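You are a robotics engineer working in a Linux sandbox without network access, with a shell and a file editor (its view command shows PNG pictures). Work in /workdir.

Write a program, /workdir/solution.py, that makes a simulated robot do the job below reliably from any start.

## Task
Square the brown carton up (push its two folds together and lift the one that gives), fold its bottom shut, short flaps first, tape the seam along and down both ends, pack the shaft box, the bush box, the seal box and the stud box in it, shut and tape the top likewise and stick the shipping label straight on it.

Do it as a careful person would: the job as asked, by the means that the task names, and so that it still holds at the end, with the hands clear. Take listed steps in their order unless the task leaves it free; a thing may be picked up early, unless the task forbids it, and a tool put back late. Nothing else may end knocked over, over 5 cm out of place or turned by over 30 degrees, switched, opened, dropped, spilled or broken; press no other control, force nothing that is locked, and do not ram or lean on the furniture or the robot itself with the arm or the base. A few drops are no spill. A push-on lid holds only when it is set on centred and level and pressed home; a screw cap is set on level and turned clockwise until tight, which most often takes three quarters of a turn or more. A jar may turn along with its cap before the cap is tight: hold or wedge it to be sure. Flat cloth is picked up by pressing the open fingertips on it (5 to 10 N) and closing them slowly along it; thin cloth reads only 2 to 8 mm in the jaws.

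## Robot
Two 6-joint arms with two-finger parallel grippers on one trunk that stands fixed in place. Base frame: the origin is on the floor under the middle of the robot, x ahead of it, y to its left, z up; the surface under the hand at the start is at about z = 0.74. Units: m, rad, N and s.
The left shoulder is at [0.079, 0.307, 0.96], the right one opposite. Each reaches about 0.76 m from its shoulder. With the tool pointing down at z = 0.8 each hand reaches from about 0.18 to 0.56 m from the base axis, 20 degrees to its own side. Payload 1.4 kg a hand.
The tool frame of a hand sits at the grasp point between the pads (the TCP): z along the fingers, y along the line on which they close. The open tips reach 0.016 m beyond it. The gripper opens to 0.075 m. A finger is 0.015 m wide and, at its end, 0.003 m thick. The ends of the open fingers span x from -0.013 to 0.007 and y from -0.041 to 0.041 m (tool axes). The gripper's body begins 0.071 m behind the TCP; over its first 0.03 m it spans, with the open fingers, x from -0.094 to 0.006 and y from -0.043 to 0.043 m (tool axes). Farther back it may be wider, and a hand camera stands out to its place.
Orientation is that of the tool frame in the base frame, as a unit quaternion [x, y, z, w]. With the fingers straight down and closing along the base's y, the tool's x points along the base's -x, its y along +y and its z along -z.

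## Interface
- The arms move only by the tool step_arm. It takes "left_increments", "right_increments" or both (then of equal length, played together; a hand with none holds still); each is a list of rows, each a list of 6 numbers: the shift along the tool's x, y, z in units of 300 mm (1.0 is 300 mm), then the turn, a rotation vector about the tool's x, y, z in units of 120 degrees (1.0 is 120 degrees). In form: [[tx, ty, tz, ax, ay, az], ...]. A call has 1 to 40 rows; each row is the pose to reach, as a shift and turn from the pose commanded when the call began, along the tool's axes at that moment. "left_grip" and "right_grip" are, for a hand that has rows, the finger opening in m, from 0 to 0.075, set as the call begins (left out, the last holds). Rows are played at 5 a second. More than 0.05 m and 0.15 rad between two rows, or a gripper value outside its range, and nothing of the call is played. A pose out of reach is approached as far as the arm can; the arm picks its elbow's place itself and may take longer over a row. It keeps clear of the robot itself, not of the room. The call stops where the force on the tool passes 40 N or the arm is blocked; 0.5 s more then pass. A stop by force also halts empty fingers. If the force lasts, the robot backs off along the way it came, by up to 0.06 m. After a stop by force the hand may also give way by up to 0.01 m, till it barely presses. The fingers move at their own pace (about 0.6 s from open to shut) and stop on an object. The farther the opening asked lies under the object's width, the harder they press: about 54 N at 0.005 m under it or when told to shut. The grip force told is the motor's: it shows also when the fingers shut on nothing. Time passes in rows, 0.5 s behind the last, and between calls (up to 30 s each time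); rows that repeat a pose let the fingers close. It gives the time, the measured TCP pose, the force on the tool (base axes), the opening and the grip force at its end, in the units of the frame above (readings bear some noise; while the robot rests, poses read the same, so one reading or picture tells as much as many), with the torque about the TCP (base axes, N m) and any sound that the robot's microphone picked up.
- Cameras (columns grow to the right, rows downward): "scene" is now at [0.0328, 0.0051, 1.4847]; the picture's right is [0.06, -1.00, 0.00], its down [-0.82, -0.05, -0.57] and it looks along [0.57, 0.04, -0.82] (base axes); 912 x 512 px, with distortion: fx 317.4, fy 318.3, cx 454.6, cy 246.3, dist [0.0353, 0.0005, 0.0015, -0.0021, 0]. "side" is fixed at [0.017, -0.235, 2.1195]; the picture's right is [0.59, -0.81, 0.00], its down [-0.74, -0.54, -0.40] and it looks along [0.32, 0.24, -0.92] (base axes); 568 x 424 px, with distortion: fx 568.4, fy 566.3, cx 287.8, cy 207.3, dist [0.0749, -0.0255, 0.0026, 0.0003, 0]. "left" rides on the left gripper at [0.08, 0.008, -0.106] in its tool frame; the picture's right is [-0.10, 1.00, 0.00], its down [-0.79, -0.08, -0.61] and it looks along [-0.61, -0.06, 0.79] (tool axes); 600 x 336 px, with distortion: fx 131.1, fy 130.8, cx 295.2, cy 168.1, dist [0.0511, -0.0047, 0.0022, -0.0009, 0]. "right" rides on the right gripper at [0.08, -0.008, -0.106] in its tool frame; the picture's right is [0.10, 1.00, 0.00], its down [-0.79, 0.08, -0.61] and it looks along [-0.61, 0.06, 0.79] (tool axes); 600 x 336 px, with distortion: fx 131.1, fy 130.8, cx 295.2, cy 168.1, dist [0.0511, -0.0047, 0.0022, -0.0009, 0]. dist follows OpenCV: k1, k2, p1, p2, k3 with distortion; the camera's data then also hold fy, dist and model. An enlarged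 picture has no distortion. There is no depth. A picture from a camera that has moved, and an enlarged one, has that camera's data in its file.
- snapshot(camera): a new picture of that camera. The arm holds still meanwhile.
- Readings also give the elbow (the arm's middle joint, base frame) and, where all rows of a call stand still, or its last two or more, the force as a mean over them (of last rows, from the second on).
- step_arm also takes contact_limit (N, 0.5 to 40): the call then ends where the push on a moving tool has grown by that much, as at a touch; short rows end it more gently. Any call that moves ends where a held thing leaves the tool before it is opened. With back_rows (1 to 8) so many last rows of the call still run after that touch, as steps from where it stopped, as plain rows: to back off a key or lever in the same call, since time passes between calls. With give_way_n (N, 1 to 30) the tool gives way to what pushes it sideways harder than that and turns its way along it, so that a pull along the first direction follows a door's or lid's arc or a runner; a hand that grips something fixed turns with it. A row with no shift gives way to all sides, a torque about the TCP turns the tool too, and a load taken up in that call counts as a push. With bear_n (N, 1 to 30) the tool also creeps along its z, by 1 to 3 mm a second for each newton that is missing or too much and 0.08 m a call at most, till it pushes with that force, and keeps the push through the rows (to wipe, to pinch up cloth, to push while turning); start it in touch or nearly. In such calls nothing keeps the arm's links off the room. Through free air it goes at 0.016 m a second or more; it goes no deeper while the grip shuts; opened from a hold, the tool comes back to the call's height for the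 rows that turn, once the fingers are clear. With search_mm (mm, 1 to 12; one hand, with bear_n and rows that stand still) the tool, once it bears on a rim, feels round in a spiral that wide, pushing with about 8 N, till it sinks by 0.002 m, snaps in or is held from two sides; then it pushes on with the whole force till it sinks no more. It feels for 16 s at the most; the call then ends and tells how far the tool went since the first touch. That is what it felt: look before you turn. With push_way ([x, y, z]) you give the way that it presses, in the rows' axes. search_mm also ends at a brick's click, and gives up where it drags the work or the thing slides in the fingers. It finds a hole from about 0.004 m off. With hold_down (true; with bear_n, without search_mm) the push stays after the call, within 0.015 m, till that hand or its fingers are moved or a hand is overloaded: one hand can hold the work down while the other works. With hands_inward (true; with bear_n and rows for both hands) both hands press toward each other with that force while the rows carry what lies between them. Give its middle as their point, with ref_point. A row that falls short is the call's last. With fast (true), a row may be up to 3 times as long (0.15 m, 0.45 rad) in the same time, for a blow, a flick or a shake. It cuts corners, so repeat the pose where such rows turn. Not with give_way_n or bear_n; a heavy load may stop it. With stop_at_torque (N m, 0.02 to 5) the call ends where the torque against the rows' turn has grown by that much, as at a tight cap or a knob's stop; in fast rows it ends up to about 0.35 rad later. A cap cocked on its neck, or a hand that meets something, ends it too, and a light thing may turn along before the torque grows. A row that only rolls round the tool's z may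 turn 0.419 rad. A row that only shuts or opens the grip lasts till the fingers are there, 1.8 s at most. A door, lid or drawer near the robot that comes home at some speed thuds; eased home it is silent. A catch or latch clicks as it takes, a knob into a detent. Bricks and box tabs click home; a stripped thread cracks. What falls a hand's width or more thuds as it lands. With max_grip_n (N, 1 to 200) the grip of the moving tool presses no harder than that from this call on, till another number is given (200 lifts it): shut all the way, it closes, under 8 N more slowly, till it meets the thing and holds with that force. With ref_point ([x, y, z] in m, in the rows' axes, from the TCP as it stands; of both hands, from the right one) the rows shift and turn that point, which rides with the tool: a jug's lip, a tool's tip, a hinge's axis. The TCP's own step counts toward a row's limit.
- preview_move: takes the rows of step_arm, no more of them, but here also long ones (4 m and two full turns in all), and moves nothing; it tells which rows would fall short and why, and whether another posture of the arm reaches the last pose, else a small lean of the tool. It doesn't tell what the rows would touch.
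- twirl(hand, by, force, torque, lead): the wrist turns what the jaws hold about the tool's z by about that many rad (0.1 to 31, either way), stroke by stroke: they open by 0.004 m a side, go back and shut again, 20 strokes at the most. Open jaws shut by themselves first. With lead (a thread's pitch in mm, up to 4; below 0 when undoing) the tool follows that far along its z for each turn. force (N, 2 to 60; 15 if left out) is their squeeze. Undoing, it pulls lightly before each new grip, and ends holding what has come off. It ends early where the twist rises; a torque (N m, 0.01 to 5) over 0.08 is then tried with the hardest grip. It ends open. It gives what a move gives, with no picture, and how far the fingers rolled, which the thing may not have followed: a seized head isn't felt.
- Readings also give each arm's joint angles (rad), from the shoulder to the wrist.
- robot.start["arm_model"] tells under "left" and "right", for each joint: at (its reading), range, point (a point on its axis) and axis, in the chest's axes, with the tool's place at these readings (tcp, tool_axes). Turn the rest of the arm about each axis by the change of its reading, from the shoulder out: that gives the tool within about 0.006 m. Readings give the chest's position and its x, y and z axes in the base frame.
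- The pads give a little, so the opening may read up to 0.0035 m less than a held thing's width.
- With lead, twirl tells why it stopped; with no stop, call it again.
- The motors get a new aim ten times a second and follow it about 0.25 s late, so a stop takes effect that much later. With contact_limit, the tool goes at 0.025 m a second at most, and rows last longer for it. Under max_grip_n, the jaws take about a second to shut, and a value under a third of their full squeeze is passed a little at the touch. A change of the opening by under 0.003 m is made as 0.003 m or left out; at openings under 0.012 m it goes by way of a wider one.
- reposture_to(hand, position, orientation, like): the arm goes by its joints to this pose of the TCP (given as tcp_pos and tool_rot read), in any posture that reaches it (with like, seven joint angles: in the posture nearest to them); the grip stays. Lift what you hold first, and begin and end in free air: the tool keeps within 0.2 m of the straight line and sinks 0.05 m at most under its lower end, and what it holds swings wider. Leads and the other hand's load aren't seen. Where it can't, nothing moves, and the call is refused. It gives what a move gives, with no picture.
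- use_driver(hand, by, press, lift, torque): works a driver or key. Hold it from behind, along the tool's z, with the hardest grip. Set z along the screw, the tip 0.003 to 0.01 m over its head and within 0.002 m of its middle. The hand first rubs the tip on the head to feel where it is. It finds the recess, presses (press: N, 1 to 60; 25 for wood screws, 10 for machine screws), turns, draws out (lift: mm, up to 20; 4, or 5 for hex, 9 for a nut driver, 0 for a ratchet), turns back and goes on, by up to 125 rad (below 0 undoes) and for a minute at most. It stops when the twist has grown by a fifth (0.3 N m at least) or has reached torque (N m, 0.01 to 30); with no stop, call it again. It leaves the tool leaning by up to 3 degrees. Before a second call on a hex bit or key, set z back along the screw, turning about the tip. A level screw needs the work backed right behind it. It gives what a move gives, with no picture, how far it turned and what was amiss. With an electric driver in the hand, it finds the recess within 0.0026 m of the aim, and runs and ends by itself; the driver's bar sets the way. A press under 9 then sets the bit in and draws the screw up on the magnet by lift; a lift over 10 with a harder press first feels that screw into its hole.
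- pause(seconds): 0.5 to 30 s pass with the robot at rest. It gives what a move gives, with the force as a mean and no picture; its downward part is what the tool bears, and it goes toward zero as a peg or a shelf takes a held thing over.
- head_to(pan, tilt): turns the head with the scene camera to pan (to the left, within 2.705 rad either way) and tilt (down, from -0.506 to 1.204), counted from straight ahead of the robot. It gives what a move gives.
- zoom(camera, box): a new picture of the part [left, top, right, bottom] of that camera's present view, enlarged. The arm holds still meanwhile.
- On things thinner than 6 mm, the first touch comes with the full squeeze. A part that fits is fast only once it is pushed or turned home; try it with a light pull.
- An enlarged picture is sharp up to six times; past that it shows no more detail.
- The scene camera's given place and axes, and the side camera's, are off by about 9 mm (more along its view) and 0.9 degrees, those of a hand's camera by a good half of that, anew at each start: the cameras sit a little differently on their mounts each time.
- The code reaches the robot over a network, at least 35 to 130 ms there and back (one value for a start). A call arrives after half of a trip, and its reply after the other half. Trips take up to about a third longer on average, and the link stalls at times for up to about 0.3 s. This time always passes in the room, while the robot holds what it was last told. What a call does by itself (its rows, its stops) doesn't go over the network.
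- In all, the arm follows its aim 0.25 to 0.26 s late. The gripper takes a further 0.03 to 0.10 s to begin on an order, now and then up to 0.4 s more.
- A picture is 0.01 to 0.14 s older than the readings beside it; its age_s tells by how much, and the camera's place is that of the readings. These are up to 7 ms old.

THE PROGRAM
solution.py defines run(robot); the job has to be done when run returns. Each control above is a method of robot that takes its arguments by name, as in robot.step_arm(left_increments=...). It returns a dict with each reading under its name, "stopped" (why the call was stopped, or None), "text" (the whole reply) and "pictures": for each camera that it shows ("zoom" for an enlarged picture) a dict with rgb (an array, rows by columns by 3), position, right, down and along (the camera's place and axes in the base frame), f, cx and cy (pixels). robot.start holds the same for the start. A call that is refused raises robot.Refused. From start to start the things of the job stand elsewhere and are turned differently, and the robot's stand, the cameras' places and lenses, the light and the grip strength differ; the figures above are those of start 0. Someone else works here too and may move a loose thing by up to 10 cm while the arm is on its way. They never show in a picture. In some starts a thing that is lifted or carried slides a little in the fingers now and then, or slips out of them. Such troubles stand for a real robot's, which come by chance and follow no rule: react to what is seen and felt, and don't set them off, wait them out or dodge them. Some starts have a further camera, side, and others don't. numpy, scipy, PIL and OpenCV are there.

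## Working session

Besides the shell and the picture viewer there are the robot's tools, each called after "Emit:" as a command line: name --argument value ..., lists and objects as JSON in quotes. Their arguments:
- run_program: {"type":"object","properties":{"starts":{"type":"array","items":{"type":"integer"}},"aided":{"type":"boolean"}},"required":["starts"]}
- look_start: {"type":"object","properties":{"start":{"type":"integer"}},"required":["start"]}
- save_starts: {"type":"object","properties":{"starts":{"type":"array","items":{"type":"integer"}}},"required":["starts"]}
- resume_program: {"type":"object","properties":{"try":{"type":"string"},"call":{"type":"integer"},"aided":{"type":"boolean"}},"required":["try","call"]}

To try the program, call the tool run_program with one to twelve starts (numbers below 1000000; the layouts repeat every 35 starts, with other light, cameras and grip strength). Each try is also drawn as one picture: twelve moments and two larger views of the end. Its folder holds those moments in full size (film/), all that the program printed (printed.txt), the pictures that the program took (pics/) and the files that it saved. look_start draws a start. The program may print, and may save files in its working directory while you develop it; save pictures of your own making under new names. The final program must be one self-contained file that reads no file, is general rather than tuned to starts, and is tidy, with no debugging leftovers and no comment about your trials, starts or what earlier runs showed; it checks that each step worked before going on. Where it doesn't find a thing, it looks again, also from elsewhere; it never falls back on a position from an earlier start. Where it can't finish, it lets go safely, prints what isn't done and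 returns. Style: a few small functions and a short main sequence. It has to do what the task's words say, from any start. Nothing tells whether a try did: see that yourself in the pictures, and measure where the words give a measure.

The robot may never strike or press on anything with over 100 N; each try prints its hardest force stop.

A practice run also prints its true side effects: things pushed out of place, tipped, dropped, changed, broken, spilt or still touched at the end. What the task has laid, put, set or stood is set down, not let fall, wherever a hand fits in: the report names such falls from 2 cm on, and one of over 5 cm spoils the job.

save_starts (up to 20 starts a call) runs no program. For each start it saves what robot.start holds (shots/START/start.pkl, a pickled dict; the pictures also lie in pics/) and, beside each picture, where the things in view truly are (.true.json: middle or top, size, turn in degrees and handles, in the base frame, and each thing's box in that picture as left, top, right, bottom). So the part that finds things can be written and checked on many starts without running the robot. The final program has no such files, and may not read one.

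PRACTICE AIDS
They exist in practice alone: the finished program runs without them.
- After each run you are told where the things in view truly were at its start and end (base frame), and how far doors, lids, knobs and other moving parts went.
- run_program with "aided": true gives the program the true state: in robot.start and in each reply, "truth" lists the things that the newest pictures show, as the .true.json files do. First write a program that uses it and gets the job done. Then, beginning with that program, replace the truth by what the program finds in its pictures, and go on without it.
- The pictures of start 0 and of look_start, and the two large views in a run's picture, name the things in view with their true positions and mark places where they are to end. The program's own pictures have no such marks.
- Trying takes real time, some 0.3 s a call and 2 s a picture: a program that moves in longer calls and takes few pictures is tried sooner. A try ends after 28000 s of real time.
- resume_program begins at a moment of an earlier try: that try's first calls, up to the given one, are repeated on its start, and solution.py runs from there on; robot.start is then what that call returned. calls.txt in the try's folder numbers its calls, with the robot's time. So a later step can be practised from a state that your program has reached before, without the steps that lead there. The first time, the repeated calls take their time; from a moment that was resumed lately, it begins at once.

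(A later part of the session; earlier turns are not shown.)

```bash
cd /workdir; sed -n 421,830p src/e_job.py
```

```text
# ---------------------------------------------------------------- the flaps

TRAP = 47   # bent so far, a long flap stays over the short ones


def on_flap(C, end, way, angle, R, out, aside, up=0.068):
    """The hand, turned by R, with its fingertip on the outside of the flap that folds this way."""
    crease = CREASE[end] * Z - way * [WIDTH, LENGTH, 0] - 0.0035 * abs(way[1]) * Z
    return C @ tip(crease + aside + turn(np.cross(Z, way), angle) @ (up * Z - out * way), R)


def short_flap(C, end, hand, skew, angle, out=0.002):
    R = aim(-90 * SIGN[hand] + skew, np.interp(angle, [0, 30, 70, 130], [60, 45, 45, 15]))
    return on_flap(C, end, -SIGN[hand] * Y, angle, R, out, 0.025 * (end == 'top' and hand == 'right') * X)


def short_flap_skew(rig, C, end, hand):
    """The room that a hand has at its short flap, and how far it is best turned for it."""
    return max((min(0.012, rig.rate(hand, [short_flap(C, end, hand, skew, *at) for at in ((0, 0.04), (30, 0.06), (70,), (97,), (125,), (155,))], ('carton', *BOXES)))
                - 1e-5 * abs(skew), skew) for skew in (0, -12, 12, -24, 24))


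def long_flap(C, end, hand, angle, out=0.003, azimuth=-125, up=0.068):
    """The left fingertip on the outside of the far long flap, or the right one on that of the near one."""
    aims = ((azimuth, 50, 0), (-90, 25, -22)) if hand == 'left' else ((0, 65, 0), (0, 35, 0))
    R = aim(*(np.interp(angle, [0, 90], pair) for pair in zip(*aims)))
    return on_flap(C, end, -SIGN[hand] * X, angle, R, out, 0, up)


def pinch(C, end, hold, angle, out=0.0):
    """The left jaws round a long flap's edge; the hold tells which flap (1 is the far one), where along it and the hand's lean."""
    side, along, lean = hold
    return C @ pose([side * WIDTH, along, CREASE[end]], turn(Y, -side * angle)) @ pose((0.072 + 0.004 * (lean > 70) + out) * Z, aim(-90, lean))


def pinch_hold(end, side, stages):
    """The margin that the joints keep through stages of the carton's place and the flap's angle, and the hold that is best for it."""
    return highest([(side, *way) for way in ((0.06, 50), (0.06, 62), (0.03, 62), (0.03, 68), (0.02, 75))],
                   lambda hold: min(0.15, margin('left', [pinch(C, end, hold, angle, out) for C, angle in stages for out in (0, 0.04)])))


def take_flap(rig, C, end, hold, angle):
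    rig.travel('left', pinch(C, end, hold, angle, 0.04), 0.07)
    rig.track({'left': [pinch(C, end, hold, angle, out) for out in (0.025, 0)]}, cap=3)
    rig.grip('left', 0)


def leave_flap(rig, C, end, hold, angle):
    rig.grip('left', 0.05)
    rig.shift(left=pinch(C, end, hold, angle, 0.02)[:3, 3] - pinch(C, end, hold, angle)[:3, 3])
    rig.track({'left': pinch(C, end, hold, angle, 0.052)}, cap=3, tries=2)


def bend(rig, on, spans, cap=12, force=0, brace=None):
    """Bends flaps through their spans of angles; the fingertips wait for the card, so as not to slide down it.

    brace gives the hand that keeps the carton in place meanwhile, its pose and how hard it bears down."""
    angle, last, stalls = min(a for a, _ in spans.values()), max(b for _, b in spans.values()), 0
    for _ in range(8 + int(last - angle) // 8):
        goals, ways, push = {}, {}, {}
        for hand, span in spans.items():
            a = np.clip(angle, *span)
            goals[hand], ways[hand] = on(hand, a), unit(tip_of(on(hand, a + 1)) - tip_of(on(hand, a - 1)))
            push[hand] = force * min(1, (a - span[0]) / 28) * ways[hand]
        if brace:
            hand, T, down = brace
            goals[hand], ways[hand] = rig.level(hand, T) if down else T, sum(ways.values()) * [-1, -1, 0]
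            push[hand] = sum(push.values()) * [-1, -1, 0] - down * Z
        rig.track(goals, cap, push=push)
        lag = sum((tip_of(T) - tip_of(rig.at(hand))) @ ways[hand] for hand, T in goals.items()) / len(spans) / 0.0012
        log(' bend', round(angle), round(lag))
        stalls = (stalls + 1) * (lag > 19)
        if angle == last and lag < 6 or stalls > 3:
            return
        angle = min(last, angle + np.clip(20 - lag, 0, 14))


def bend_short_flaps(rig, C, end, angles):
    """Bends both flaps far in and holds them, since card springs back; over the boxes the near long flap traps the right one."""
    deepest = {'left': 155, 'right': 155} if end == 'bottom' else {'left': 146, 'right': 97}
    skews = {hand: short_flap_skew(rig, C, end, hand)[1] for hand in HANDS}
    first = {hand: np.clip(angles[hand] - 10, -5, 70) for hand in HANDS}

    def on(hand, *at):
        return short_flap(C, end, hand, skews[hand], *at)

    def leave(*hands):
        rig.insist({hand: [on(hand, a) for a in np.linspace(deepest[hand], 45, 8)] + [on(hand, 30, 0.06)] for hand in hands}, 0.025)

    for hand in HANDS:
        rig.travel(hand, on(hand, first[hand], 0.04), 0)
    rig.track({hand: on(hand, first[hand], 0.015) for hand in HANDS}, cap=3)
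    note(rig, 'carton', C, end + ' folded')
    ahead = max(HANDS, key=first.get)
    if abs(first['left'] - first['right']) > 25:
        first[ahead] = 97
        bend(rig, on, {ahead: (angles[ahead], 97)})
    bend(rig, on, {hand: (first[hand], deepest[hand]) for hand in HANDS})
    rig.call('pause', seconds=30)
    if end == 'bottom':
        return leave(*HANDS)
    leave('left')
    C, upright = find_held_carton(rig, 'top folded'), max(0, angles['near'])
    hold = pinch_hold(end, -1, [(C, upright), (C, TRAP)])[1]
    take_flap(rig, C, end, hold, upright)
    rig.track({'left': [pinch(C, end, hold, a) for a in (*np.linspace(upright, TRAP, 5)[1:], TRAP)]}, cap=4, step=0.01)
    rig.call('pause', seconds=10)
    leave('right')
    rig.track({'left': [pinch(C, end, hold, a) for a in (38, 28)]}, cap=4, step=0.01)
    leave_flap(rig, C, end, hold, 28)


def fold_short_flaps(rig, end):
    for tries in range(4):
        find_carton(rig)
        if min(rig.flaps[hand] for hand in HANDS) > 76:
            return
        if tries == 3:
            raise Trouble('the short flaps would not stay in')
        bend_short_flaps(rig, on_bench(rig, end), end, rig.flaps)
        rig.retire()


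def swing_to(rig, end, goal):
    """Slides and turns the open carton, which has just been seen, by one of its long flaps."""
    C = rig.places['carton']
    for _ in range(3):
        if near(C, goal, 0.015, 4.5):
            break
        places, angles = [between(C, goal, s) for s in np.linspace(0, 1, 6)], {1: rig.flaps['far'], -1: rig.flaps['near']}
        holds = [pinch_hold(end, side, [(T, angle) for T in (*places[::2], goal)]) for side, angle in angles.items()]
        hold = max(holds, key=lambda pair: min(pair[0], 0.03) - 0.001 * angles[pair[1][0]] + 0.02 * pair[1][0])[1]
        rig.retire('right')
        take_flap(rig, C, end, hold, angles[hold[0]])
        rig.track({'left': [pinch(T, end, hold, angles[hold[0]]) for T in places[1:] + [goal]]}, cap=6, step=0.012)
        leave_flap(rig, goal, end, hold, angles[hold[0]])
        note(rig, 'carton', goal, rig.shape)
        C = find_carton(rig)
    return C


def on_bench(rig, end):
    """Where the carton, which has just been seen, stands after it has been moved to the bench if need be."""
    return rig.places['carton'] if rate_bench(rig, rig.places['carton']) > 0.003 else swing_to(rig, end, rig.places['bench'])


def long_flap_azimuth(rig, C, end, ignore=()):
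    """The room that the hands have at the long flaps, and from where the left one best comes."""
    right = [long_flap(C, end, 'right', *at) for at in ((0, 0.035), (35, 0.05), (60,), (88,))]
    brace = [long_flap(C, end, 'right', a, 0, up=0.04) for a in (0, 28)]

    def room(azimuth):
        left = [long_flap(C, end, 'left', *at, azimuth=azimuth) for at in ((0, 0.035), (35, 0.05), (45,), (88,))]
        return min(0.012, rig.rate('left', left, ('carton', *ignore)), apart(left, brace) - 0.005, apart(left[-1:], right)) - 1e-5 * azimuth

    spare, azimuth = highest((-155, -145, -135, -125, -115), room)
    return min(spare, rig.rate('right', right, ('carton', *ignore))), azimuth


def bend_long_flaps(rig, C, end, angles):
    """Bends one long flap down after the other, and the other hand keeps the carton from sliding away."""
    def on(hand, angle, out=0.003, up=0.068):
        return long_flap(C, end, hand, angle, out, azimuth, up)

    azimuth = long_flap_azimuth(rig, C, end)[1]
    for hand in HANDS[::-1]:
        rig.travel(hand, on(hand, angles[hand], 0.035), 0.04 * (hand == 'right'))
    rig.track({'right': on('right', angles['right'], 0.015, 0.04)}, cap=3)
    brace = 'right', on('right', angles['right'], 0, 0.04), 0
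    for hand in HANDS:
        rig.slacken(hand)
        rig.track({hand: on(hand, angles[hand], 0.015)}, cap=3)
        bend(rig, on, {hand: (angles[hand] - 5, 88)}, 7, 4.5, brace)
        brace = hand, on(hand, 88), 11
        rig.slacken(hand)
        rig.move({hand: pushing(hand, on(hand, 88), -11 * Z)}, 0.012)
    rig.call('pause', seconds=4)
    rig.move({hand: [on(hand, a) for a in (75, 62, 50)] + [on(hand, 35, 0.05)] for hand in HANDS}, 0.02)


def fold_long_flaps(rig, end):
    """Turns the carton to where it is taped, and bends its long flaps until they stay half shut."""
    for tries in range(4):
        C = find_carton(rig)
        if rig.flaps['far'] < 25 or not near(C, rig.places[end + ' taping'], 0.045, 15):
            C = swing_to(rig, end, rig.places[end + ' taping'])
        if min(rig.flaps['far'], rig.flaps['near']) > 40:
            return note(rig, 'carton', C, end + ' ajar')
        if tries < 3:
            bend_long_flaps(rig, C, end, {'left': rig.flaps['far'], 'right': rig.flaps['near']})
            rig.retire()
    raise Trouble('the long flaps would not stay down')


# ---------------------------------------------------------------- taping

def gun_on(C, end, along, up, tilt):
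    """The right hand's pose with the roller's middle at this place on the seam's plane."""
    R = turn(X, tilt) @ np.column_stack([-Z, -Y, -X])
    return C @ pose([0, along, CREASE[end] + 0.0035 + up] - R @ ROLLER, R) @ TAPING_GRASP


def press_on(C, end, across, along, R, up=0.0):
    return C @ tip([across, along, CREASE[end] + 0.0035 + up], R)


# The fingertips grip only while they stand within some 40 degrees of square to the card.
FIRST_HOLD = (0, 0.088, aim(-90, 34))
STROKE = ((-0.165, -0.06, -3), (-0.162, 0.035, -3), (0, 0.012, -25), (0.12, 0.012, -48), (0.152, 0.018, -48),
          (0.137, -0.065, -48), (0.15, -0.06, -20))


def side_hold(rig, C, end):
    """The room that the left hand has while the gun goes down the left end, and how it best holds the carton then."""
    def room(hold):
        left = arm_balls('left', joints('left', press_on(C, end, *hold)), hand_balls(0))
        return min(0.015, clearance(left, [], arm)[0] - 0.028, clearance(left, [], gun)[0]) - 0.07 * hold[1]

    q = np.array([joints('right', gun_on(C, end, *at)) for at in STROKE[2:]])
    arm, gun = (arm_balls('right', q, balls).reshape(-1, 4) for balls in (hand_balls(0.022), balls_of('gun', np.linalg.inv(TAPING_GRASP))))
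    holds = [(0.06, along, aim(*angles)) for along in (0, 0.04, 0.08)
             for angles in ((-90, 25, -22), (-90, 15, -28), (-110, 28, -18), (-135, 33, -8), (-160, 34, 0))]
    holds = [hold for hold in holds if rig.rate('left', [press_on(C, end, *hold, up) for up in (0, 0.05)], ('carton', *BOXES)) > 0.01]
    return highest(holds, room)


def taping_place(rig, end, station):
    def score(C):
        ignore = ('carton', 'table', 'gun') + tuple(BOXES)
        hold = press_on(C, end, *FIRST_HOLD)
        spare = min(0.025, standing_room(rig, C, 0.1),
                    rig.rate('right', [gun_on(C, end, *at) for at in STROKE], ignore, 0.022, balls_of('gun', np.linalg.inv(TAPING_GRASP))),
                    0.2 * pinch_hold(end, 1, [(C, 0)])[0], rig.rate('left', [pushing('left', hold, -14 * Z), moved(hold, 0.085 * Z)], ignore, 0.055))
        if spare < -0.005:
            return spare
        return min(spare, long_flap_azimuth(rig, C, end, ignore)[0], side_hold(rig, C, end)[0]) + 0.1 * spare + 0.002 * (1 - gap(C, station)[1])

    return best(spots(np.arange(0.36, 0.52, 0.03), np.arange(-0.09, 0.07, 0.03), (45, 53, 60, 67)), score, -0.005)


def hold_down(rig, C, end, hold, stages, push):
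    """Presses on the top with both left fingers, through stages of height and opening, and gives the hand's pose."""
    rig.travel('left', press_on(C, end, *hold, stages[0][0]), stages[0][1])
    for up, opening in stages[1:]:
        rig.track({'left': press_on(C, end, *hold, up)}, cap=12, grip={'left': opening})
    rig.move({'left': pushing('left', press_on(C, end, *hold, 0.003), C[:3, :3] @ push)}, 0.01)
    log('hold', tip_of(rig.at('left'))[2] - C[2, 3] - CREASE[end] - 0.0035, rig.force('left'), flaps(truth(rig)))
    return press_on(C, end, *hold, 0.003)


class Stroke:
    """The roller's run over the carton; what it touches and what the camera sees tell how far off the readings are."""

    def __init__(self, rig, C, end):
        self.rig, self.C, self.end = rig, C, end
        self.error, self.doubt = np.zeros(3), 0.015 ** 2 * np.eye(3)
        self.sag, self.pull, self.across, self.brace = np.zeros(6), np.zeros(3), 0.0, None

    def seam(self):
        return moved(self.C, (CREASE[self.end] + 0.0035) * Z)

    def place(self):
        """Where the roller's middle is, across, along and above the seam."""
        return put(np.linalg.inv(self.seam()), put(self.rig.at('right') @ np.linalg.inv(TAPING_GRASP), ROLLER) + self.error)

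    def learn(self, ways, point):
        """Takes in that the roller's middle lies level with the point in each of these ways."""
        ways = np.atleast_2d(ways)
        self.doubt += 0.004 ** 2 * np.eye(3)
        gain = self.doubt @ ways.T @ np.linalg.inv(ways @ self.doubt @ ways.T + 0.002 ** 2 * np.eye(len(ways)))
        self.error += gain @ ways @ (point - put(self.seam(), self.place()))
        self.doubt -= gain @ ways @ self.doubt

    def sight(self, least=0.42):
        found = find_roller(self.rig, put(self.seam(), self.place()), least)
        if found is not None:
            self.learn(*found)

    def roll(self, along, up, tilt, push=(0, 0), tries=1, step=0.01):
        """Runs the roller to this place, pushing along and up with these forces and pulling as the tape asks.

        The left hand, if it braces the carton, takes up half of the push along."""
        free, R = np.r_[0, push] == 0, self.C[:3, :3]
        T = moved(gun_on(self.C, self.end, along, up, tilt), self.across * R[:, 0] - self.error)
        gun, q = T @ np.linalg.inv(TAPING_GRASP), joints('right', T)
        J = R.T @ jacobian('right', q, put(gun, ROLLER))
        for _ in range(tries):
            self.pull *= free
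            lead = J.T @ (self.pull + np.r_[0, push]) / STIFFNESS + lead_for('right', T, 4.5 * Z, put(gun, [0.03, 0, 0.029]))
            goals = {'right': tool('right', q + lead + self.sag)}
            if self.brace is not None:
                goals['left'] = pushing('left', self.brace, R @ [0, 1.5 - push[0] / 2, -14])
            self.rig.insist(goals, step)
            miss = free * ([self.across, along, up] - self.place())
            self.pull = np.clip(self.pull + 0.7 * np.linalg.solve(J / STIFFNESS @ J.T, miss), -9, 9)
            log('roll', (along, up, tilt), push, roller_report(self.rig, self.C, self.end), 'est', (self.place() * 1000).round(), 'pull', self.pull.round(1), self.rig.heard[-12:])
            if np.linalg.norm(miss) < 0.004:
                break
        return T

    def settle(self, *at):
        """Goes to a place in free air and learns how far the arm sags there."""
        T = self.roll(*at, step=0.02)
        self.sag += 0.8 * (joints('right', T) - joints('right', self.rig.at('right')))
        self.pull = np.zeros(3)

    def touch(self, along, up, tilt, push):
        """Bears on the carton and learns where its face is."""
        self.roll(along, up, tilt, push)
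        k = 1 if push[0] else 2
        if abs(self.place()[k] - (along, up)[k - 1]) > 0.028:
            raise Trouble('the roller missed the carton')
        self.doubt += 0.008 ** 2 * np.outer(self.C[:3, k], self.C[:3, k])
        self.learn(self.C[:3, k], put(self.seam(), [0, along, up]))
        self.roll(along, self.place()[2] if k == 1 else up, tilt, push)


WALL = LENGTH + 0.0145   # where the roller's middle is as it bears on an end wall


def bring_gun(rig, end):
    """Holds the long flaps down with the left hand and brings the gun over the carton's right end."""
    take_gun(rig, TAPING_GRASP)
    C = find_carton(rig, end + ' ajar')
    hold_down(rig, C, end, FIRST_HOLD, ((0.085, 0.075), (0.048, 0.075), (0.036, 0.062), (0.025, 0.053), (0.014, 0.048), (0.005, 0.042)), [0, -3, -14])
    C = find_held_carton(rig, end + ' shut')
    rig.travel('right', gun_on(C, end, -0.15, 0.05, -3), step=0.035)
    return Stroke(rig, C, end)


def tape_right_end(rig, stroke):
    """Rolls up the right end, and again a little aside if the tape is not heard to unwind."""
    for stroke.across in (0.005, 0.016, -0.008):
        stroke.settle(-0.16, 0.03, -3)
        stroke.sight()
        stroke.roll(-0.163, -0.064, -3, tries=2, step=0.02)
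        stroke.touch(-WALL, -0.064, -3, (7, 0))
        for up in (-0.04, -0.016):
            stroke.roll(-WALL, up, -3, (7, 0))
        if 'rip' in rig.heard:
            break
        stroke.pull = np.zeros(3)
        stroke.roll(-0.16, -0.016, -3)
    stroke.across = 0.0
    stroke.roll(-WALL, 0.028, -3, tries=3)
    stroke.sight()
    stroke.roll(-0.109, 0.028, -3, tries=4)


def tape_seam(rig, stroke):
    """Rolls along the seam; half way the left hand makes room and holds the carton by its far flap."""
    stroke.touch(-0.109, 0.0125, -3, (0, -7))
    stroke.sight()
    for along, tilt in ((-0.08, -6), (-0.05, -10), (-0.02, -15)):
        stroke.roll(along, 0.0125, tilt, (0, -7))
    rig.shift(left=0.05 * Z)
    stroke.brace = hold_down(rig, stroke.C, stroke.end, side_hold(rig, stroke.C, stroke.end)[1], ((0.04, 0), (0.01, 0)), [0, 1.5, -14])
    stroke.C = find_held_carton(rig, stroke.end + ' shut')
    for along, tilt in ((0.02, -28), (0.05, -40), (0.08, -48)):
        stroke.sight(0.62)
        stroke.roll(along, 0.0125, tilt, (0, -7))
    stroke.touch(0.09, 0.0125, -48, (0, -7))
    stroke.sight(0.62)
    stroke.roll(0.113, 0.0125, -48, (0, -7), tries=2)


def tape_left_end(rig, stroke):
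    """Rolls down the left end and tips the gun until its blade is heard to cut."""
    stroke.across = -0.006
    stroke.roll(0.152, 0.018, -48, tries=3)
    stroke.roll(0.15, -0.013, -48, tries=3)
    stroke.touch(WALL, -0.013, -48, (-7, 0))
    stroke.C, rig.heard = find_held_carton(rig, stroke.end + ' shut'), ''
    stroke.roll(WALL, -0.04, -48, (-7, 0), tries=2)
    for tilt, force in ((-20, 5), (-14, 8), (-8, 9)):
        stroke.roll(WALL, -0.064, -48, (-7, 0), tries=2)
        stroke.roll(WALL, -0.064, tilt, (-force, 0))
        if 'snap' in rig.heard:
            return
    log('NOT CUT')


def lay_tape(rig, end):
    """Lays one strip up the right end, along the seam and down the left end, and cuts it."""
    stroke, rig.heard = persist(rig, lambda: bring_gun(rig, end)), ''
    tape_right_end(rig, stroke)
    tape_seam(rig, stroke)
    log('seam', rig.heard.count('rip'), rig.heard.count('snap'))
    tape_left_end(rig, stroke)
    stroke.pull = np.zeros(3)
    stroke.roll(0.15, -0.06, -25, step=0.015)
    stroke.brace = None
    rig.shift(left=0.05 * Z)
    rig.retire('left')
    stroke.roll(0.165, -0.055, -25, step=0.015)
    stroke.roll(0.17, 0.04, -35, step=0.02)
    log('taped', rig.heard.count('rip'), rig.heard.count('snap'), flaps(truth(rig)))


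def tape(rig, end):
    lay_tape(rig, end)
    park_gun(rig)
    if not is_taped(rig, end):
        raise Trouble('the tape did not stay on all the way')


def slide_shut(rig, shape, goal, serves):
    """Slides the taped carton toward the goal until its place serves."""
```

```bash
cd /workdir; sed -n 831,1210p src/e_job.py
```

```text
    height, back = (2 * WIDTH + 0.003, -0.03) if shape == 'tipped' else (CREASE[shape.split()[0]] + 0.003, -0.06)
    points = {hand: [[x, y * SIGN[hand], height] for x, y in ((0, 0.1), (back, 0.095), (back, 0.06), (back, 0.03))] for hand in HANDS}
    for tries in range(5):
        C = find_carton(rig, shape)
        if serves(C, tries):
            return C
        drag(rig, C, goal, points, 7 + 2 * (shape == 'top shut'))
    raise Trouble('the carton could not be slid into place')


def turn_taped(rig, number, before, after):
    """Brings the carton, taped at the bottom, to the station and turns it by a quarter."""
    goal = rig.places['station']
    start = slide_shut(rig, before, goal, lambda C, tries: turn_plan(rig, number, C, goal)[0] > 0.001 - 0.003 * tries or near(C, goal, 0.012, 4))
    turn_over(rig, number, start, before, after)


# ---------------------------------------------------------------- the boxes

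def box_grasp(name, azimuth, lean, along=0.0):
    return pose([along, 0, max(0.021, BOXES[name][2] - 0.016)], aim(azimuth, lean))


def work_space(rig):
    """The blocks that the carton will sweep and the balls of the left hand, as far as they come near the table."""
    F, S, A, B, T = (rig.places[name] for name in ('carton', 'squaring', 'station', 'bench', 'bottom taping'))
    blocks = [flat_room(between(F, S, s)) for s in (0, 0.5, 1)]
    blocks += [block(between(C, T, s), [-0.115, -0.15, 0], [0.115, 0.15, 0.2]) for s in (0, 0.5, 1) for C in (A, B)]
    blocks += [block(S, [-0.145, 0, 0], [0.145, 0.19, 0.2]), block(A, [-0.16, -0.15, 0], [0.16, 0.15, 0.2]),
               block(B, [0, -0.3, 0], [0.45, 0.17, 0.2])]
    poses = [at_fold(S, 'left', LEFT_FOLD + out * Y, lean) for out in (0, 0.03) for lean in (45, 62)]
    for number, start in ((1, S), (2, A), (3, A)):
        roll = turn_plan(rig, number, start, A, tuple(BOXES))[1].get('left', -60)
        poses += [clamp(C, 'left', p, a + roll, out) for C, p, a in quarter_turn(number, start, A) for out in (0, 0.03)]
    balls = arm_balls('left', np.array([joints('left', T) for T in poses]), hand_balls(0.04)).reshape(-1, 4) + [0, 0, 0, 0.018]
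    return blocks, balls[balls[:, 2] - balls[:, 3] < TABLE + 0.05]


def stands_clear(name, place, space):
    return clearance(balls_of(name, place)[None], *space)[0]


def box_grasps(rig, name, place, leans=(0, 15, -15, 30, 45), along=0.0, least=0.003):
    """Those of the grasps with these leans that the arm can make at this place of the box, the best first."""
    grasps = [pose(R=turn(Z, flip)) @ box_grasp(name, 0, lean, along) for lean in leans for flip in (0, 180)]
    opening = min(0.075, BOXES[name][1] + 0.03)
    rated = [(rig.rate('left', [moved(place @ G, up * Z) for up in (0.005, 0.065)], (name,), opening), G) for G in grasps]
    return [G for spare, G in sorted(rated, key=lambda pair: -min(pair[0], 0.008)) if spare > least]


def packing_grasps(rig, name, place, least=0.003):
    return box_grasps(rig, name, place, PACKING[name][2:3], PACKING[name][3], least)


def is_free(rig, name, place, room):
    balls = balls_of(name, moved(place, 0.005 * Z))
    return on_table(rig, balls) > min(0.02, on_table(rig, balls_of(name, rig.places[name]))) and clearance(balls[None], rig.obstacles((name, 'table')))[0] > room


def carry_box(rig, name, space):
    """Takes a box to the nearest free place outside the space, if possible lying so that it can be packed from there."""
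    B = rig.places[name]
    grasps = box_grasps(rig, name, B)
    places = spots(np.arange(0.2, 0.66, 0.025), np.arange(0.25, 0.74, 0.025), (0, -30, 30, -60, -90)) if grasps else []
    places = sorted((T for T in places if stands_clear(name, T, space) > 0.004), key=lambda T: gap(T, B)[0])
    for ready in (True, False):
        for place in places:
            if is_free(rig, name, place, 0.022) and (not ready or packing_grasps(rig, name, place, 0.007)):
                for G in grasps:
                    P = place @ pose(R=turn(Z, 180 * (G[0, 0] > 0)))
                    if rig.rate('left', [moved(P @ G, up * Z) for up in (0.005, 0.065)], (name,), 0.075) > 0.004:
                        if pick(rig, 'left', name, G, BOXES[name][1], 15):
                            set_down(rig, 'left', P)
                        return True
    return False


def slide_box(rig, name, place, T):
    """Slides a box to the place with the fingertips, whose pose is T, on its top."""
    end = place @ np.linalg.inv(rig.places[name]) @ T
    slide(rig, {'left': [between(T, end, share) for share in (0, 0.2, 0.45, 0.7, 1)]}, 6, 5)


def pull_box(rig, name, space):
    """Slides a box that the jaws cannot take to where they can, or else out of the space."""
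    B = rig.places[name]
    away = unit((B[:3, 3] - shoulder('left')) * [1, 1, 0])
    azimuth = np.degrees(np.arctan2(away[1], away[0]))
    edge = (0.013 - np.array(BOXES[name]) / 2) * np.clip(2 * away @ B[:3, :3], -1, 1)
    touches = [tip(put(B, share * edge + BOXES[name][2] * Z) + 0.005 * away * (roll == 0), aim(azimuth + skew, lean, roll=roll))
               for share in (0, 0.5, 1) for roll in (0, 90, -90) for skew in (0, -25, 25) for lean in (15, 25, 31, 37, 0, -12)]
    T = best(touches, lambda T: min(0.008, rig.rate('left', [moved(T, up * Z) for up in (0.005, 0.025)], (name,))), -1)
    places = [moved(B, -distance * turn(Z, way) @ away) for distance in (0.04, 0.07, 0.1, 0.14) for way in (0, -25, 25, -50, 50, -75, 75, -100, 100, -140, 140, 180)]
    places = [P for P in places if rig.rate('left', moved(T, 0.01 * Z), (name,)) > -0.004 and all(is_free(rig, name, between(B, P, s), 0.012 * s - 0.004) for s in (0.3, 0.6, 1))
              and rig.rate('left', moved(P @ np.linalg.inv(B) @ T, 0.01 * Z), (name,)) > 0.004]
    for serves in (lambda P: stands_clear(name, P, space) > 0.01 and packing_grasps(rig, name, P, 0.008),
                   lambda P: box_grasps(rig, name, P, least=0.008) and not box_grasps(rig, name, B),
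                   lambda P: stands_clear(name, P, space) > 0.015 > stands_clear(name, B, space)):
        place = next(filter(serves, places), None)
        if place is not None:
            slide_box(rig, name, place, T)
            return True
    return False


def shift_box(rig, name, space):
    """Moves a box out of the space and within reach, or else a neighbour that hinders this; False if nothing can be moved."""
    if carry_box(rig, name, space) or pull_box(rig, name, space):
        return True
    for side in (0.1, 0.19):
        zone = [block(flat(*rig.places[name][:2, 3], 0), [-0.19, -0.1, 0], [0.1, side, 0.1])]
        neighbours = [other for other in BOXES if other != name and other in rig.blocks and stands_clear(other, rig.places[other], (zone, None)) < 0]
        if any(way(rig, other, (space[0] + zone, space[1])) for way in (carry_box, pull_box) for other in neighbours):
            return True
    return False


def clear_boxes(rig, zone, space):
    """Moves the boxes that stand in the zone to outside the space, but for those that cannot be moved yet."""
    for _ in range(10):
        names = [name for name in BOXES if stands_clear(name, find(rig, name), zone) < -0.004]
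        names.sort(key=lambda name: (not box_grasps(rig, name, rig.places[name]), -BOXES[name][2]))
        if not any(persist(rig, lambda: shift_box(rig, name, space)) for name in names):
            return log('left in the way', [(name, stands_clear(name, rig.places[name], zone)) for name in names])
    raise Trouble('the boxes could not be moved out of the way')


def place_flat(rig):
    """Slides the flat carton to where it can be squared, and moves the boxes out of the way."""
    goal = rig.places['squaring'] @ pose(-RUN_UP)
    least = min(0.004, rate_squaring(rig, rig.places['squaring'], rig.places['station']) - 0.001)
    for tries in range(5):
        C, space = find_tube(rig)[0], work_space(rig)
        if gap(C, goal)[0] < 0.025 + 0.005 * tries and rate_squaring(rig, C @ pose(RUN_UP), rig.places['station']) > least - 0.004 * tries:
            clear_boxes(rig, space, space)
            return find_tube(rig)[0]
        clear_boxes(rig, (space[0][:3], None), space)
        drag(rig, C, goal, {'left': [[0, 0.04, 0.01]], 'right': [[0, -0.2, 0.01], [0, -0.15, 0.01]]}, 6)
        rig.retire('right')
    raise Trouble('the flat carton could not be slid into place')


# For each box: its place across and along the carton, the hand's lean and where along the box it grips.
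PACKING = {'shaft box': (0.035, -0.062, 32, -0.004), 'bush box': (-0.036, -0.074, 32, -0.012),
           'seal box': (0.035, 0.036, -8, 0.006), 'stud box': (-0.036, 0.03, -5, 0.014)}


def take_box(rig, name):
    for _ in range(6):
        grasps = packing_grasps(rig, name, find(rig, name))
        if grasps and pick(rig, 'left', name, grasps[0], BOXES[name][1], 15):
            return
        if not grasps and not shift_box(rig, name, ([block(rig.places['carton'], [-0.11, -0.3, 0], [0.11, 0.16, 0.2])], None)):
            break
    raise Trouble(f'the {name} could not be taken')


def inside(C, name, x, y, z, side, pitch=0):
    """The left hand that holds a box at this place in the carton, tilted across and along it."""
    return C @ pose([x, y, z], turn(Y, -side) @ turn(X, -pitch) @ turn(Z, -90)) @ box_grasp(name, 0, *PACKING[name][2:])


def lower_box(rig, C, name):
    """Lowers the box into the carton, tilted as far as the arm's reach asks for, and leaves it there."""
    across, along, lean, _ = PACKING[name]
    above, pitch = (along + 0.01, 0) if lean > 0 else (along, 20)

    def tilted(x, y, z, pitch=0):
        return best([inside(C, name, x, y, z, side, pitch) for side in (0, 8, 15, 22)], lambda T: min(0.2, margin('left', T)), -0.1)

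    way = [tilted(x * across, above, z, share * pitch) for x, z, share in ((0, 0.215, 1), (0, 0.14, 0.75), (0.35, 0.075, 0.6), (1, 0.045, 0.6))]
    rig.travel('left', way[0], step=0.03)
    try:
        rig.track({'left': way}, cap=5)
        rig.track({'left': tilted(across, along, 0.018, 0.2 * pitch)}, cap=4)
        rig.move({'left': moved(rig.told['left'], -0.013 * Z)}, 0.006)
        release(rig, 'left', C @ flat(across, along, -90, 0.007), 0.012)
    except Slipped as slip:
        print(slip)
    height = rig.at('left')[2, 3]
    rig.insist({'left': [T for T in (tilted(across, along, 0.05, 0.6 * pitch), way[2], way[1]) if T[2, 3] > height] + way[:1]}, 0.025)


def pack(rig, name):
    """Puts a box into the carton; if it is then not seen in there, it is looked for on the table."""
    rig.retire('right')
    for _ in range(3):
        find_carton(rig, 'top open')
        C = on_bench(rig, 'top')
        persist(rig, lambda: (take_box(rig, name), lower_box(rig, C, name)))
        rig.blocks.pop(name, None)
        if is_packed(rig, C, name):
            return
    raise Trouble(f'the {name} is not in the carton')


# ---------------------------------------------------------------- the label

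def label_grasp(pitch, skew, roll, along=-0.044, up=0.0, opening=0.0):
    """The jaws, one above the other, with the lower fingertip at this place in the label's frame."""
    return tip([along, 0, up] + opening / 2 * turn(Y, pitch) @ Z, turn(Y, pitch) @ turn(Z, skew) @ aim(0, 90, roll=roll))


def label_gap(pitch):
    """How far the lower fingertip goes below the label's free end, and the opening that keeps the upper one above it."""
    below = 0.015 * np.tan(np.radians(pitch)) + 0.014
    return below, min(0.075, (below + 0.014) / np.cos(np.radians(pitch)))


def before_label(pitch, skew, roll, along, up=0.0):
    below, opening = label_gap(pitch)
    return label_grasp(pitch, skew, roll, along, up - below, opening)


def label_places(C):
    return [C @ flat(side * 0.045, 0, way, CREASE['top'] + 0.0035) for side in (-1, 1) for way in (90, -90)]


def label_plan(rig, places, least):
    """Cost, pitch, skew and roll for taking the label, and its place, the pitch and the left hand's aim for sticking it."""
    plans = []
    for skew in range(-45, 46, 15):
        for roll in (90, -90):
            def reaches(pitch):
                poses = [rig.places['label'] @ before_label(pitch, skew, roll, *at) for at in ((-0.078, 0), (-0.04, 0), (-0.06, 0.07))]
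                return rig.rate('right', poses, ('feeder',), label_gap(pitch)[1]) > 0.005

            pitch = next(filter(reaches, range(10, 56, 5)), None)
            for P in places if pitch else ():
                for slope in (30, 40):
                    T = P @ label_grasp(slope, skew, roll, up=0.008)
                    if rig.rate('right', [T, moved(T, 0.07 * Z), moved(T, -0.04 * P[:3, 0])], ('carton',), 0.01) > least:
                        right = arm_balls('right', joints('right', T), hand_balls(0))[0]
                        for R in (aim(azimuth, lean) for azimuth in (-40, -70, -10) for lean in (25, 45)):
                            presses = [tip(put(P, [x, 0, 0.02]), R) for x in (0.045, 0.01, -0.045)]
                            balls = arm_balls('left', np.array([joints('left', press) for press in presses[:2]]), hand_balls(0))
                            if rig.rate('left', presses, ('carton',)) > least and clearance(balls, [], right).min() > 0.015:
                                plans.append((max(pitch, 20) + 0.2 * abs(skew) + 0.3 * slope, pitch, skew, roll, P, slope, R))
                                break
    plans.sort(key=lambda plan: plan[0])
    return next((plan for plan in plans if rig.allows('right', rig.places['label'] @ before_label(*plan[1:4], -0.08))), None)


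def place_finished(rig):
    """Slides the finished carton to where the label can be put on and the gun be turned round on it."""
    def serves(C, least):
        apart = clearance(balls_of('gun', rig.places['gun home'])[None], [block(C, *SHAPES['top shut'][0])])[0]
        return (min(standing_room(rig, C, 0.1), apart - 0.02) > least and turning_place(rig, C, CREASE['top'] + 0.003, lean)[0] > least
                and label_plan(rig, label_places(C), least))

    lean = home_lean(rig, ('carton',))
    goals = [C for yaw in (25, 0, 90) for C in islice((C for C in spots((0.44, 0.48, 0.41), (0.05, 0.09, 0.13), [yaw]) if serves(C, 0.011)), 1)]
    goal = best(goals, lambda C: 200 - label_plan(rig, label_places(C), 0.011)[0])
    slide_shut(rig, 'top shut', goal, lambda C, tries: near(C, goal, 0.03 + 0.005 * tries, 10 + 2 * tries) and serves(C, 0.005 - 0.002 * tries))


def take_label(rig, *way):
    """Feels for the feeder's wall with the lower fingertip, shuts the jaws on the label clear of the feeder's lip and peels it off."""
    F, (below, opening) = find_label(rig), label_gap(way[0])
    rig.travel('right', F @ before_label(*way, -0.078, below + 0.025), opening)
    rig.track({'right': [F @ before_label(*way, *at) for at in ((-0.078, below), (-0.078, 0), (-0.078, 0), (-0.052, 0))]}, cap=3, step=0.008)
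    rig.move({'right': moved(rig.told['right'], 0.032 * F[:3, 0])}, 0.005)
    wall = put(np.linalg.inv(F), put(rig.at('right') @ np.linalg.inv(before_label(*way, 0)), 0 * X))[0]
    log('wall', wall)
    for share in (1, 0.65, 0.3):
        rig.track({'right': F @ label_grasp(*way, wall - 0.0175, -below * share, opening * share)}, cap=3, tries=2, step=0.006, grip={'right': opening * share})
    rig.move({'right': moved(rig.told['right'], (F @ (label_grasp(*way, up=0.002) - label_grasp(*way, up=-0.3 * below, opening=0.3 * opening)))[:3, 3])},
             0.004, grip={'right': 0}, wait=5, max_grip_n=30)
    rig.insist({'right': moved(rig.told['right'], 0.1 * Z)}, 0.012)


def hold_label(rig, P, way):
    """Lays the label on its place P, drawing back so that it cannot buckle, until the camera sees it lie straight; gives where it lies."""
    stages, aimed = ((0.01, 0.1), (-0.015, 0.065), (-0.032, 0.035), (-0.044, 0.014)), P
    rig.load['right'] = np.array([[0, 0, 0.04, 0.035]])
    rig.travel('right', P @ label_grasp(*way, *stages[0]), step=0.025)
    rig.load['right'] = NOTHING
    for tries in range(4):
        rig.track({'right': [aimed @ label_grasp(*way, *at) for at in stages]}, cap=3, step=0.012)
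        lies = find_laid_label(rig, P)
        if lies is not None:
            if near(lies, P, 0.008 + 0.005 * tries, 2.5 + tries):
                return lies
            aimed = P @ between(np.eye(4), np.linalg.inv(lies) @ P, 0.8) @ np.linalg.inv(P) @ aimed
        rig.move({'right': [moved(rig.told['right'], (along + 0.044) * P[:3, 0] + (up - 0.014) * Z) for along, up in stages[::-1]]}, 0.015)
    raise Trouble('the label could not be laid straight')


def press_label(rig, P, R, places):
    """Presses the label on with the left fingertip, spot by spot; the fingertip stays on the last."""
    rows = []
    for x in places:
        T = tip(put(P, [x, 0, 0]), R)
        rows += [moved(T, 0.015 * Z), T, pushing('left', T, -6 * Z), pushing('left', T, -6.1 * Z), T, moved(T, 0.015 * Z)]
    rig.move({'left': rows[:-2]}, 0.012)


def stick_label(rig):
    rig.retire()
    find_carton(rig, 'top shut')
    places = label_places(rig.places['carton'])
    plan = label_plan(rig, places, 0.008) or label_plan(rig, places, -0.002)
    if not plan:
        raise Trouble('the label cannot be brought to the carton')
    _, pitch, skew, roll, P, slope, R = plan
    log('label plan', plan[0], pitch, skew, roll, P[:3, 3], yaw_of(P), slope)
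    if label_waits(rig):
        take_label(rig, pitch, skew, roll)
    lies = hold_label(rig, P, (slope, skew, roll))
    rig.travel('left', tip(put(P, [0.045, 0, 0.03]), R), 0)
    press_label(rig, lies, R, (0.045, 0.025, 0.008))
    rig.grip('right', 0.012)
    rig.move({'right': [moved(rig.told['right'], 0.004 * Z - 0.04 * P[:3, 0]), moved(rig.told['right'], 0.05 * Z - 0.06 * P[:3, 0])]}, 0.008)
    rig.retire('right')
    rig.shift(left=0.015 * Z)
    press_label(rig, lies, R, (-0.012, -0.03, -0.047))
    rig.shift(left=0.05 * Z)
    rig.retire('left')
    rig.places['label'] = P


def check_label(rig):
    lies = find_laid_label(rig, rig.places['label'])
    if lies is None or not near(lies, rig.places['label'], 0.03, 8):
        raise Trouble('the label does not sit straight on the carton')


STEPS = (
    ('looking over the table', survey),
    ('readying the tape gun', ready_gun),
    ('clearing the table', lambda rig: (choose_places(rig), place_flat(rig))),
    ('squaring the carton', square_up),
    ('turning it bottom up', turn_bottom_up),
    ('folding the short bottom flaps', lambda rig: fold_short_flaps(rig, 'bottom')),
    ('folding the long bottom flaps', lambda rig: fold_long_flaps(rig, 'bottom')),
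    ('taping the bottom', lambda rig: tape(rig, 'bottom')),
    ('tipping it over', lambda rig: turn_taped(rig, 2, 'bottom shut', 'tipped')),
    ('standing it upright', lambda rig: turn_taped(rig, 3, 'tipped', 'top open')),
    *((f'packing the {name}', lambda rig, name=name: pack(rig, name)) for name in BOXES),
    ('folding the short top flaps', lambda rig: fold_short_flaps(rig, 'top')),
    ('folding the long top flaps', lambda rig: fold_long_flaps(rig, 'top')),
    ('taping the top', lambda rig: tape(rig, 'top')),
    ('sliding the carton nearer', place_finished),
    ('sticking the label on', stick_label),
    ('checking the label', check_label),
    ('putting the tape gun back', return_gun),
)


def let_go(rig):
    """Sets down what a hand still holds where it was taken from, and takes the hands aside."""
    try:
        for hand, name in list(rig.holds.items()):
            set_down(rig, hand, rig.places[name])
        rig.withdraw()
    except (Trouble, rig.robot.Refused) as trouble:
        print(f'The hands could not be taken clear: {trouble}.')


def attempt(rig, step):
    """Does a step; after trouble the hands are taken aside and it is begun anew, twice at the most."""
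    for _ in range(2):
        try:
            return step(rig)
        except Trouble as trouble:
            print(f'Once more: {trouble}.')
            log('RETRY', rig.n, trouble, shot(rig, f'retry{rig.n}'))
            let_go(rig)
    return step(rig)


def run(robot):
    rig = Rig(robot)
    for number, (_, step) in enumerate(STEPS):
        try:
            attempt(rig, step)
        except (Trouble, robot.Refused) as trouble:
            print(f'Gave up: {trouble}. Not done: ' + ', '.join(name for name, _ in STEPS[number:]) + '.')
            return let_go(rig)
    print('The carton is packed, taped and labelled.')
```

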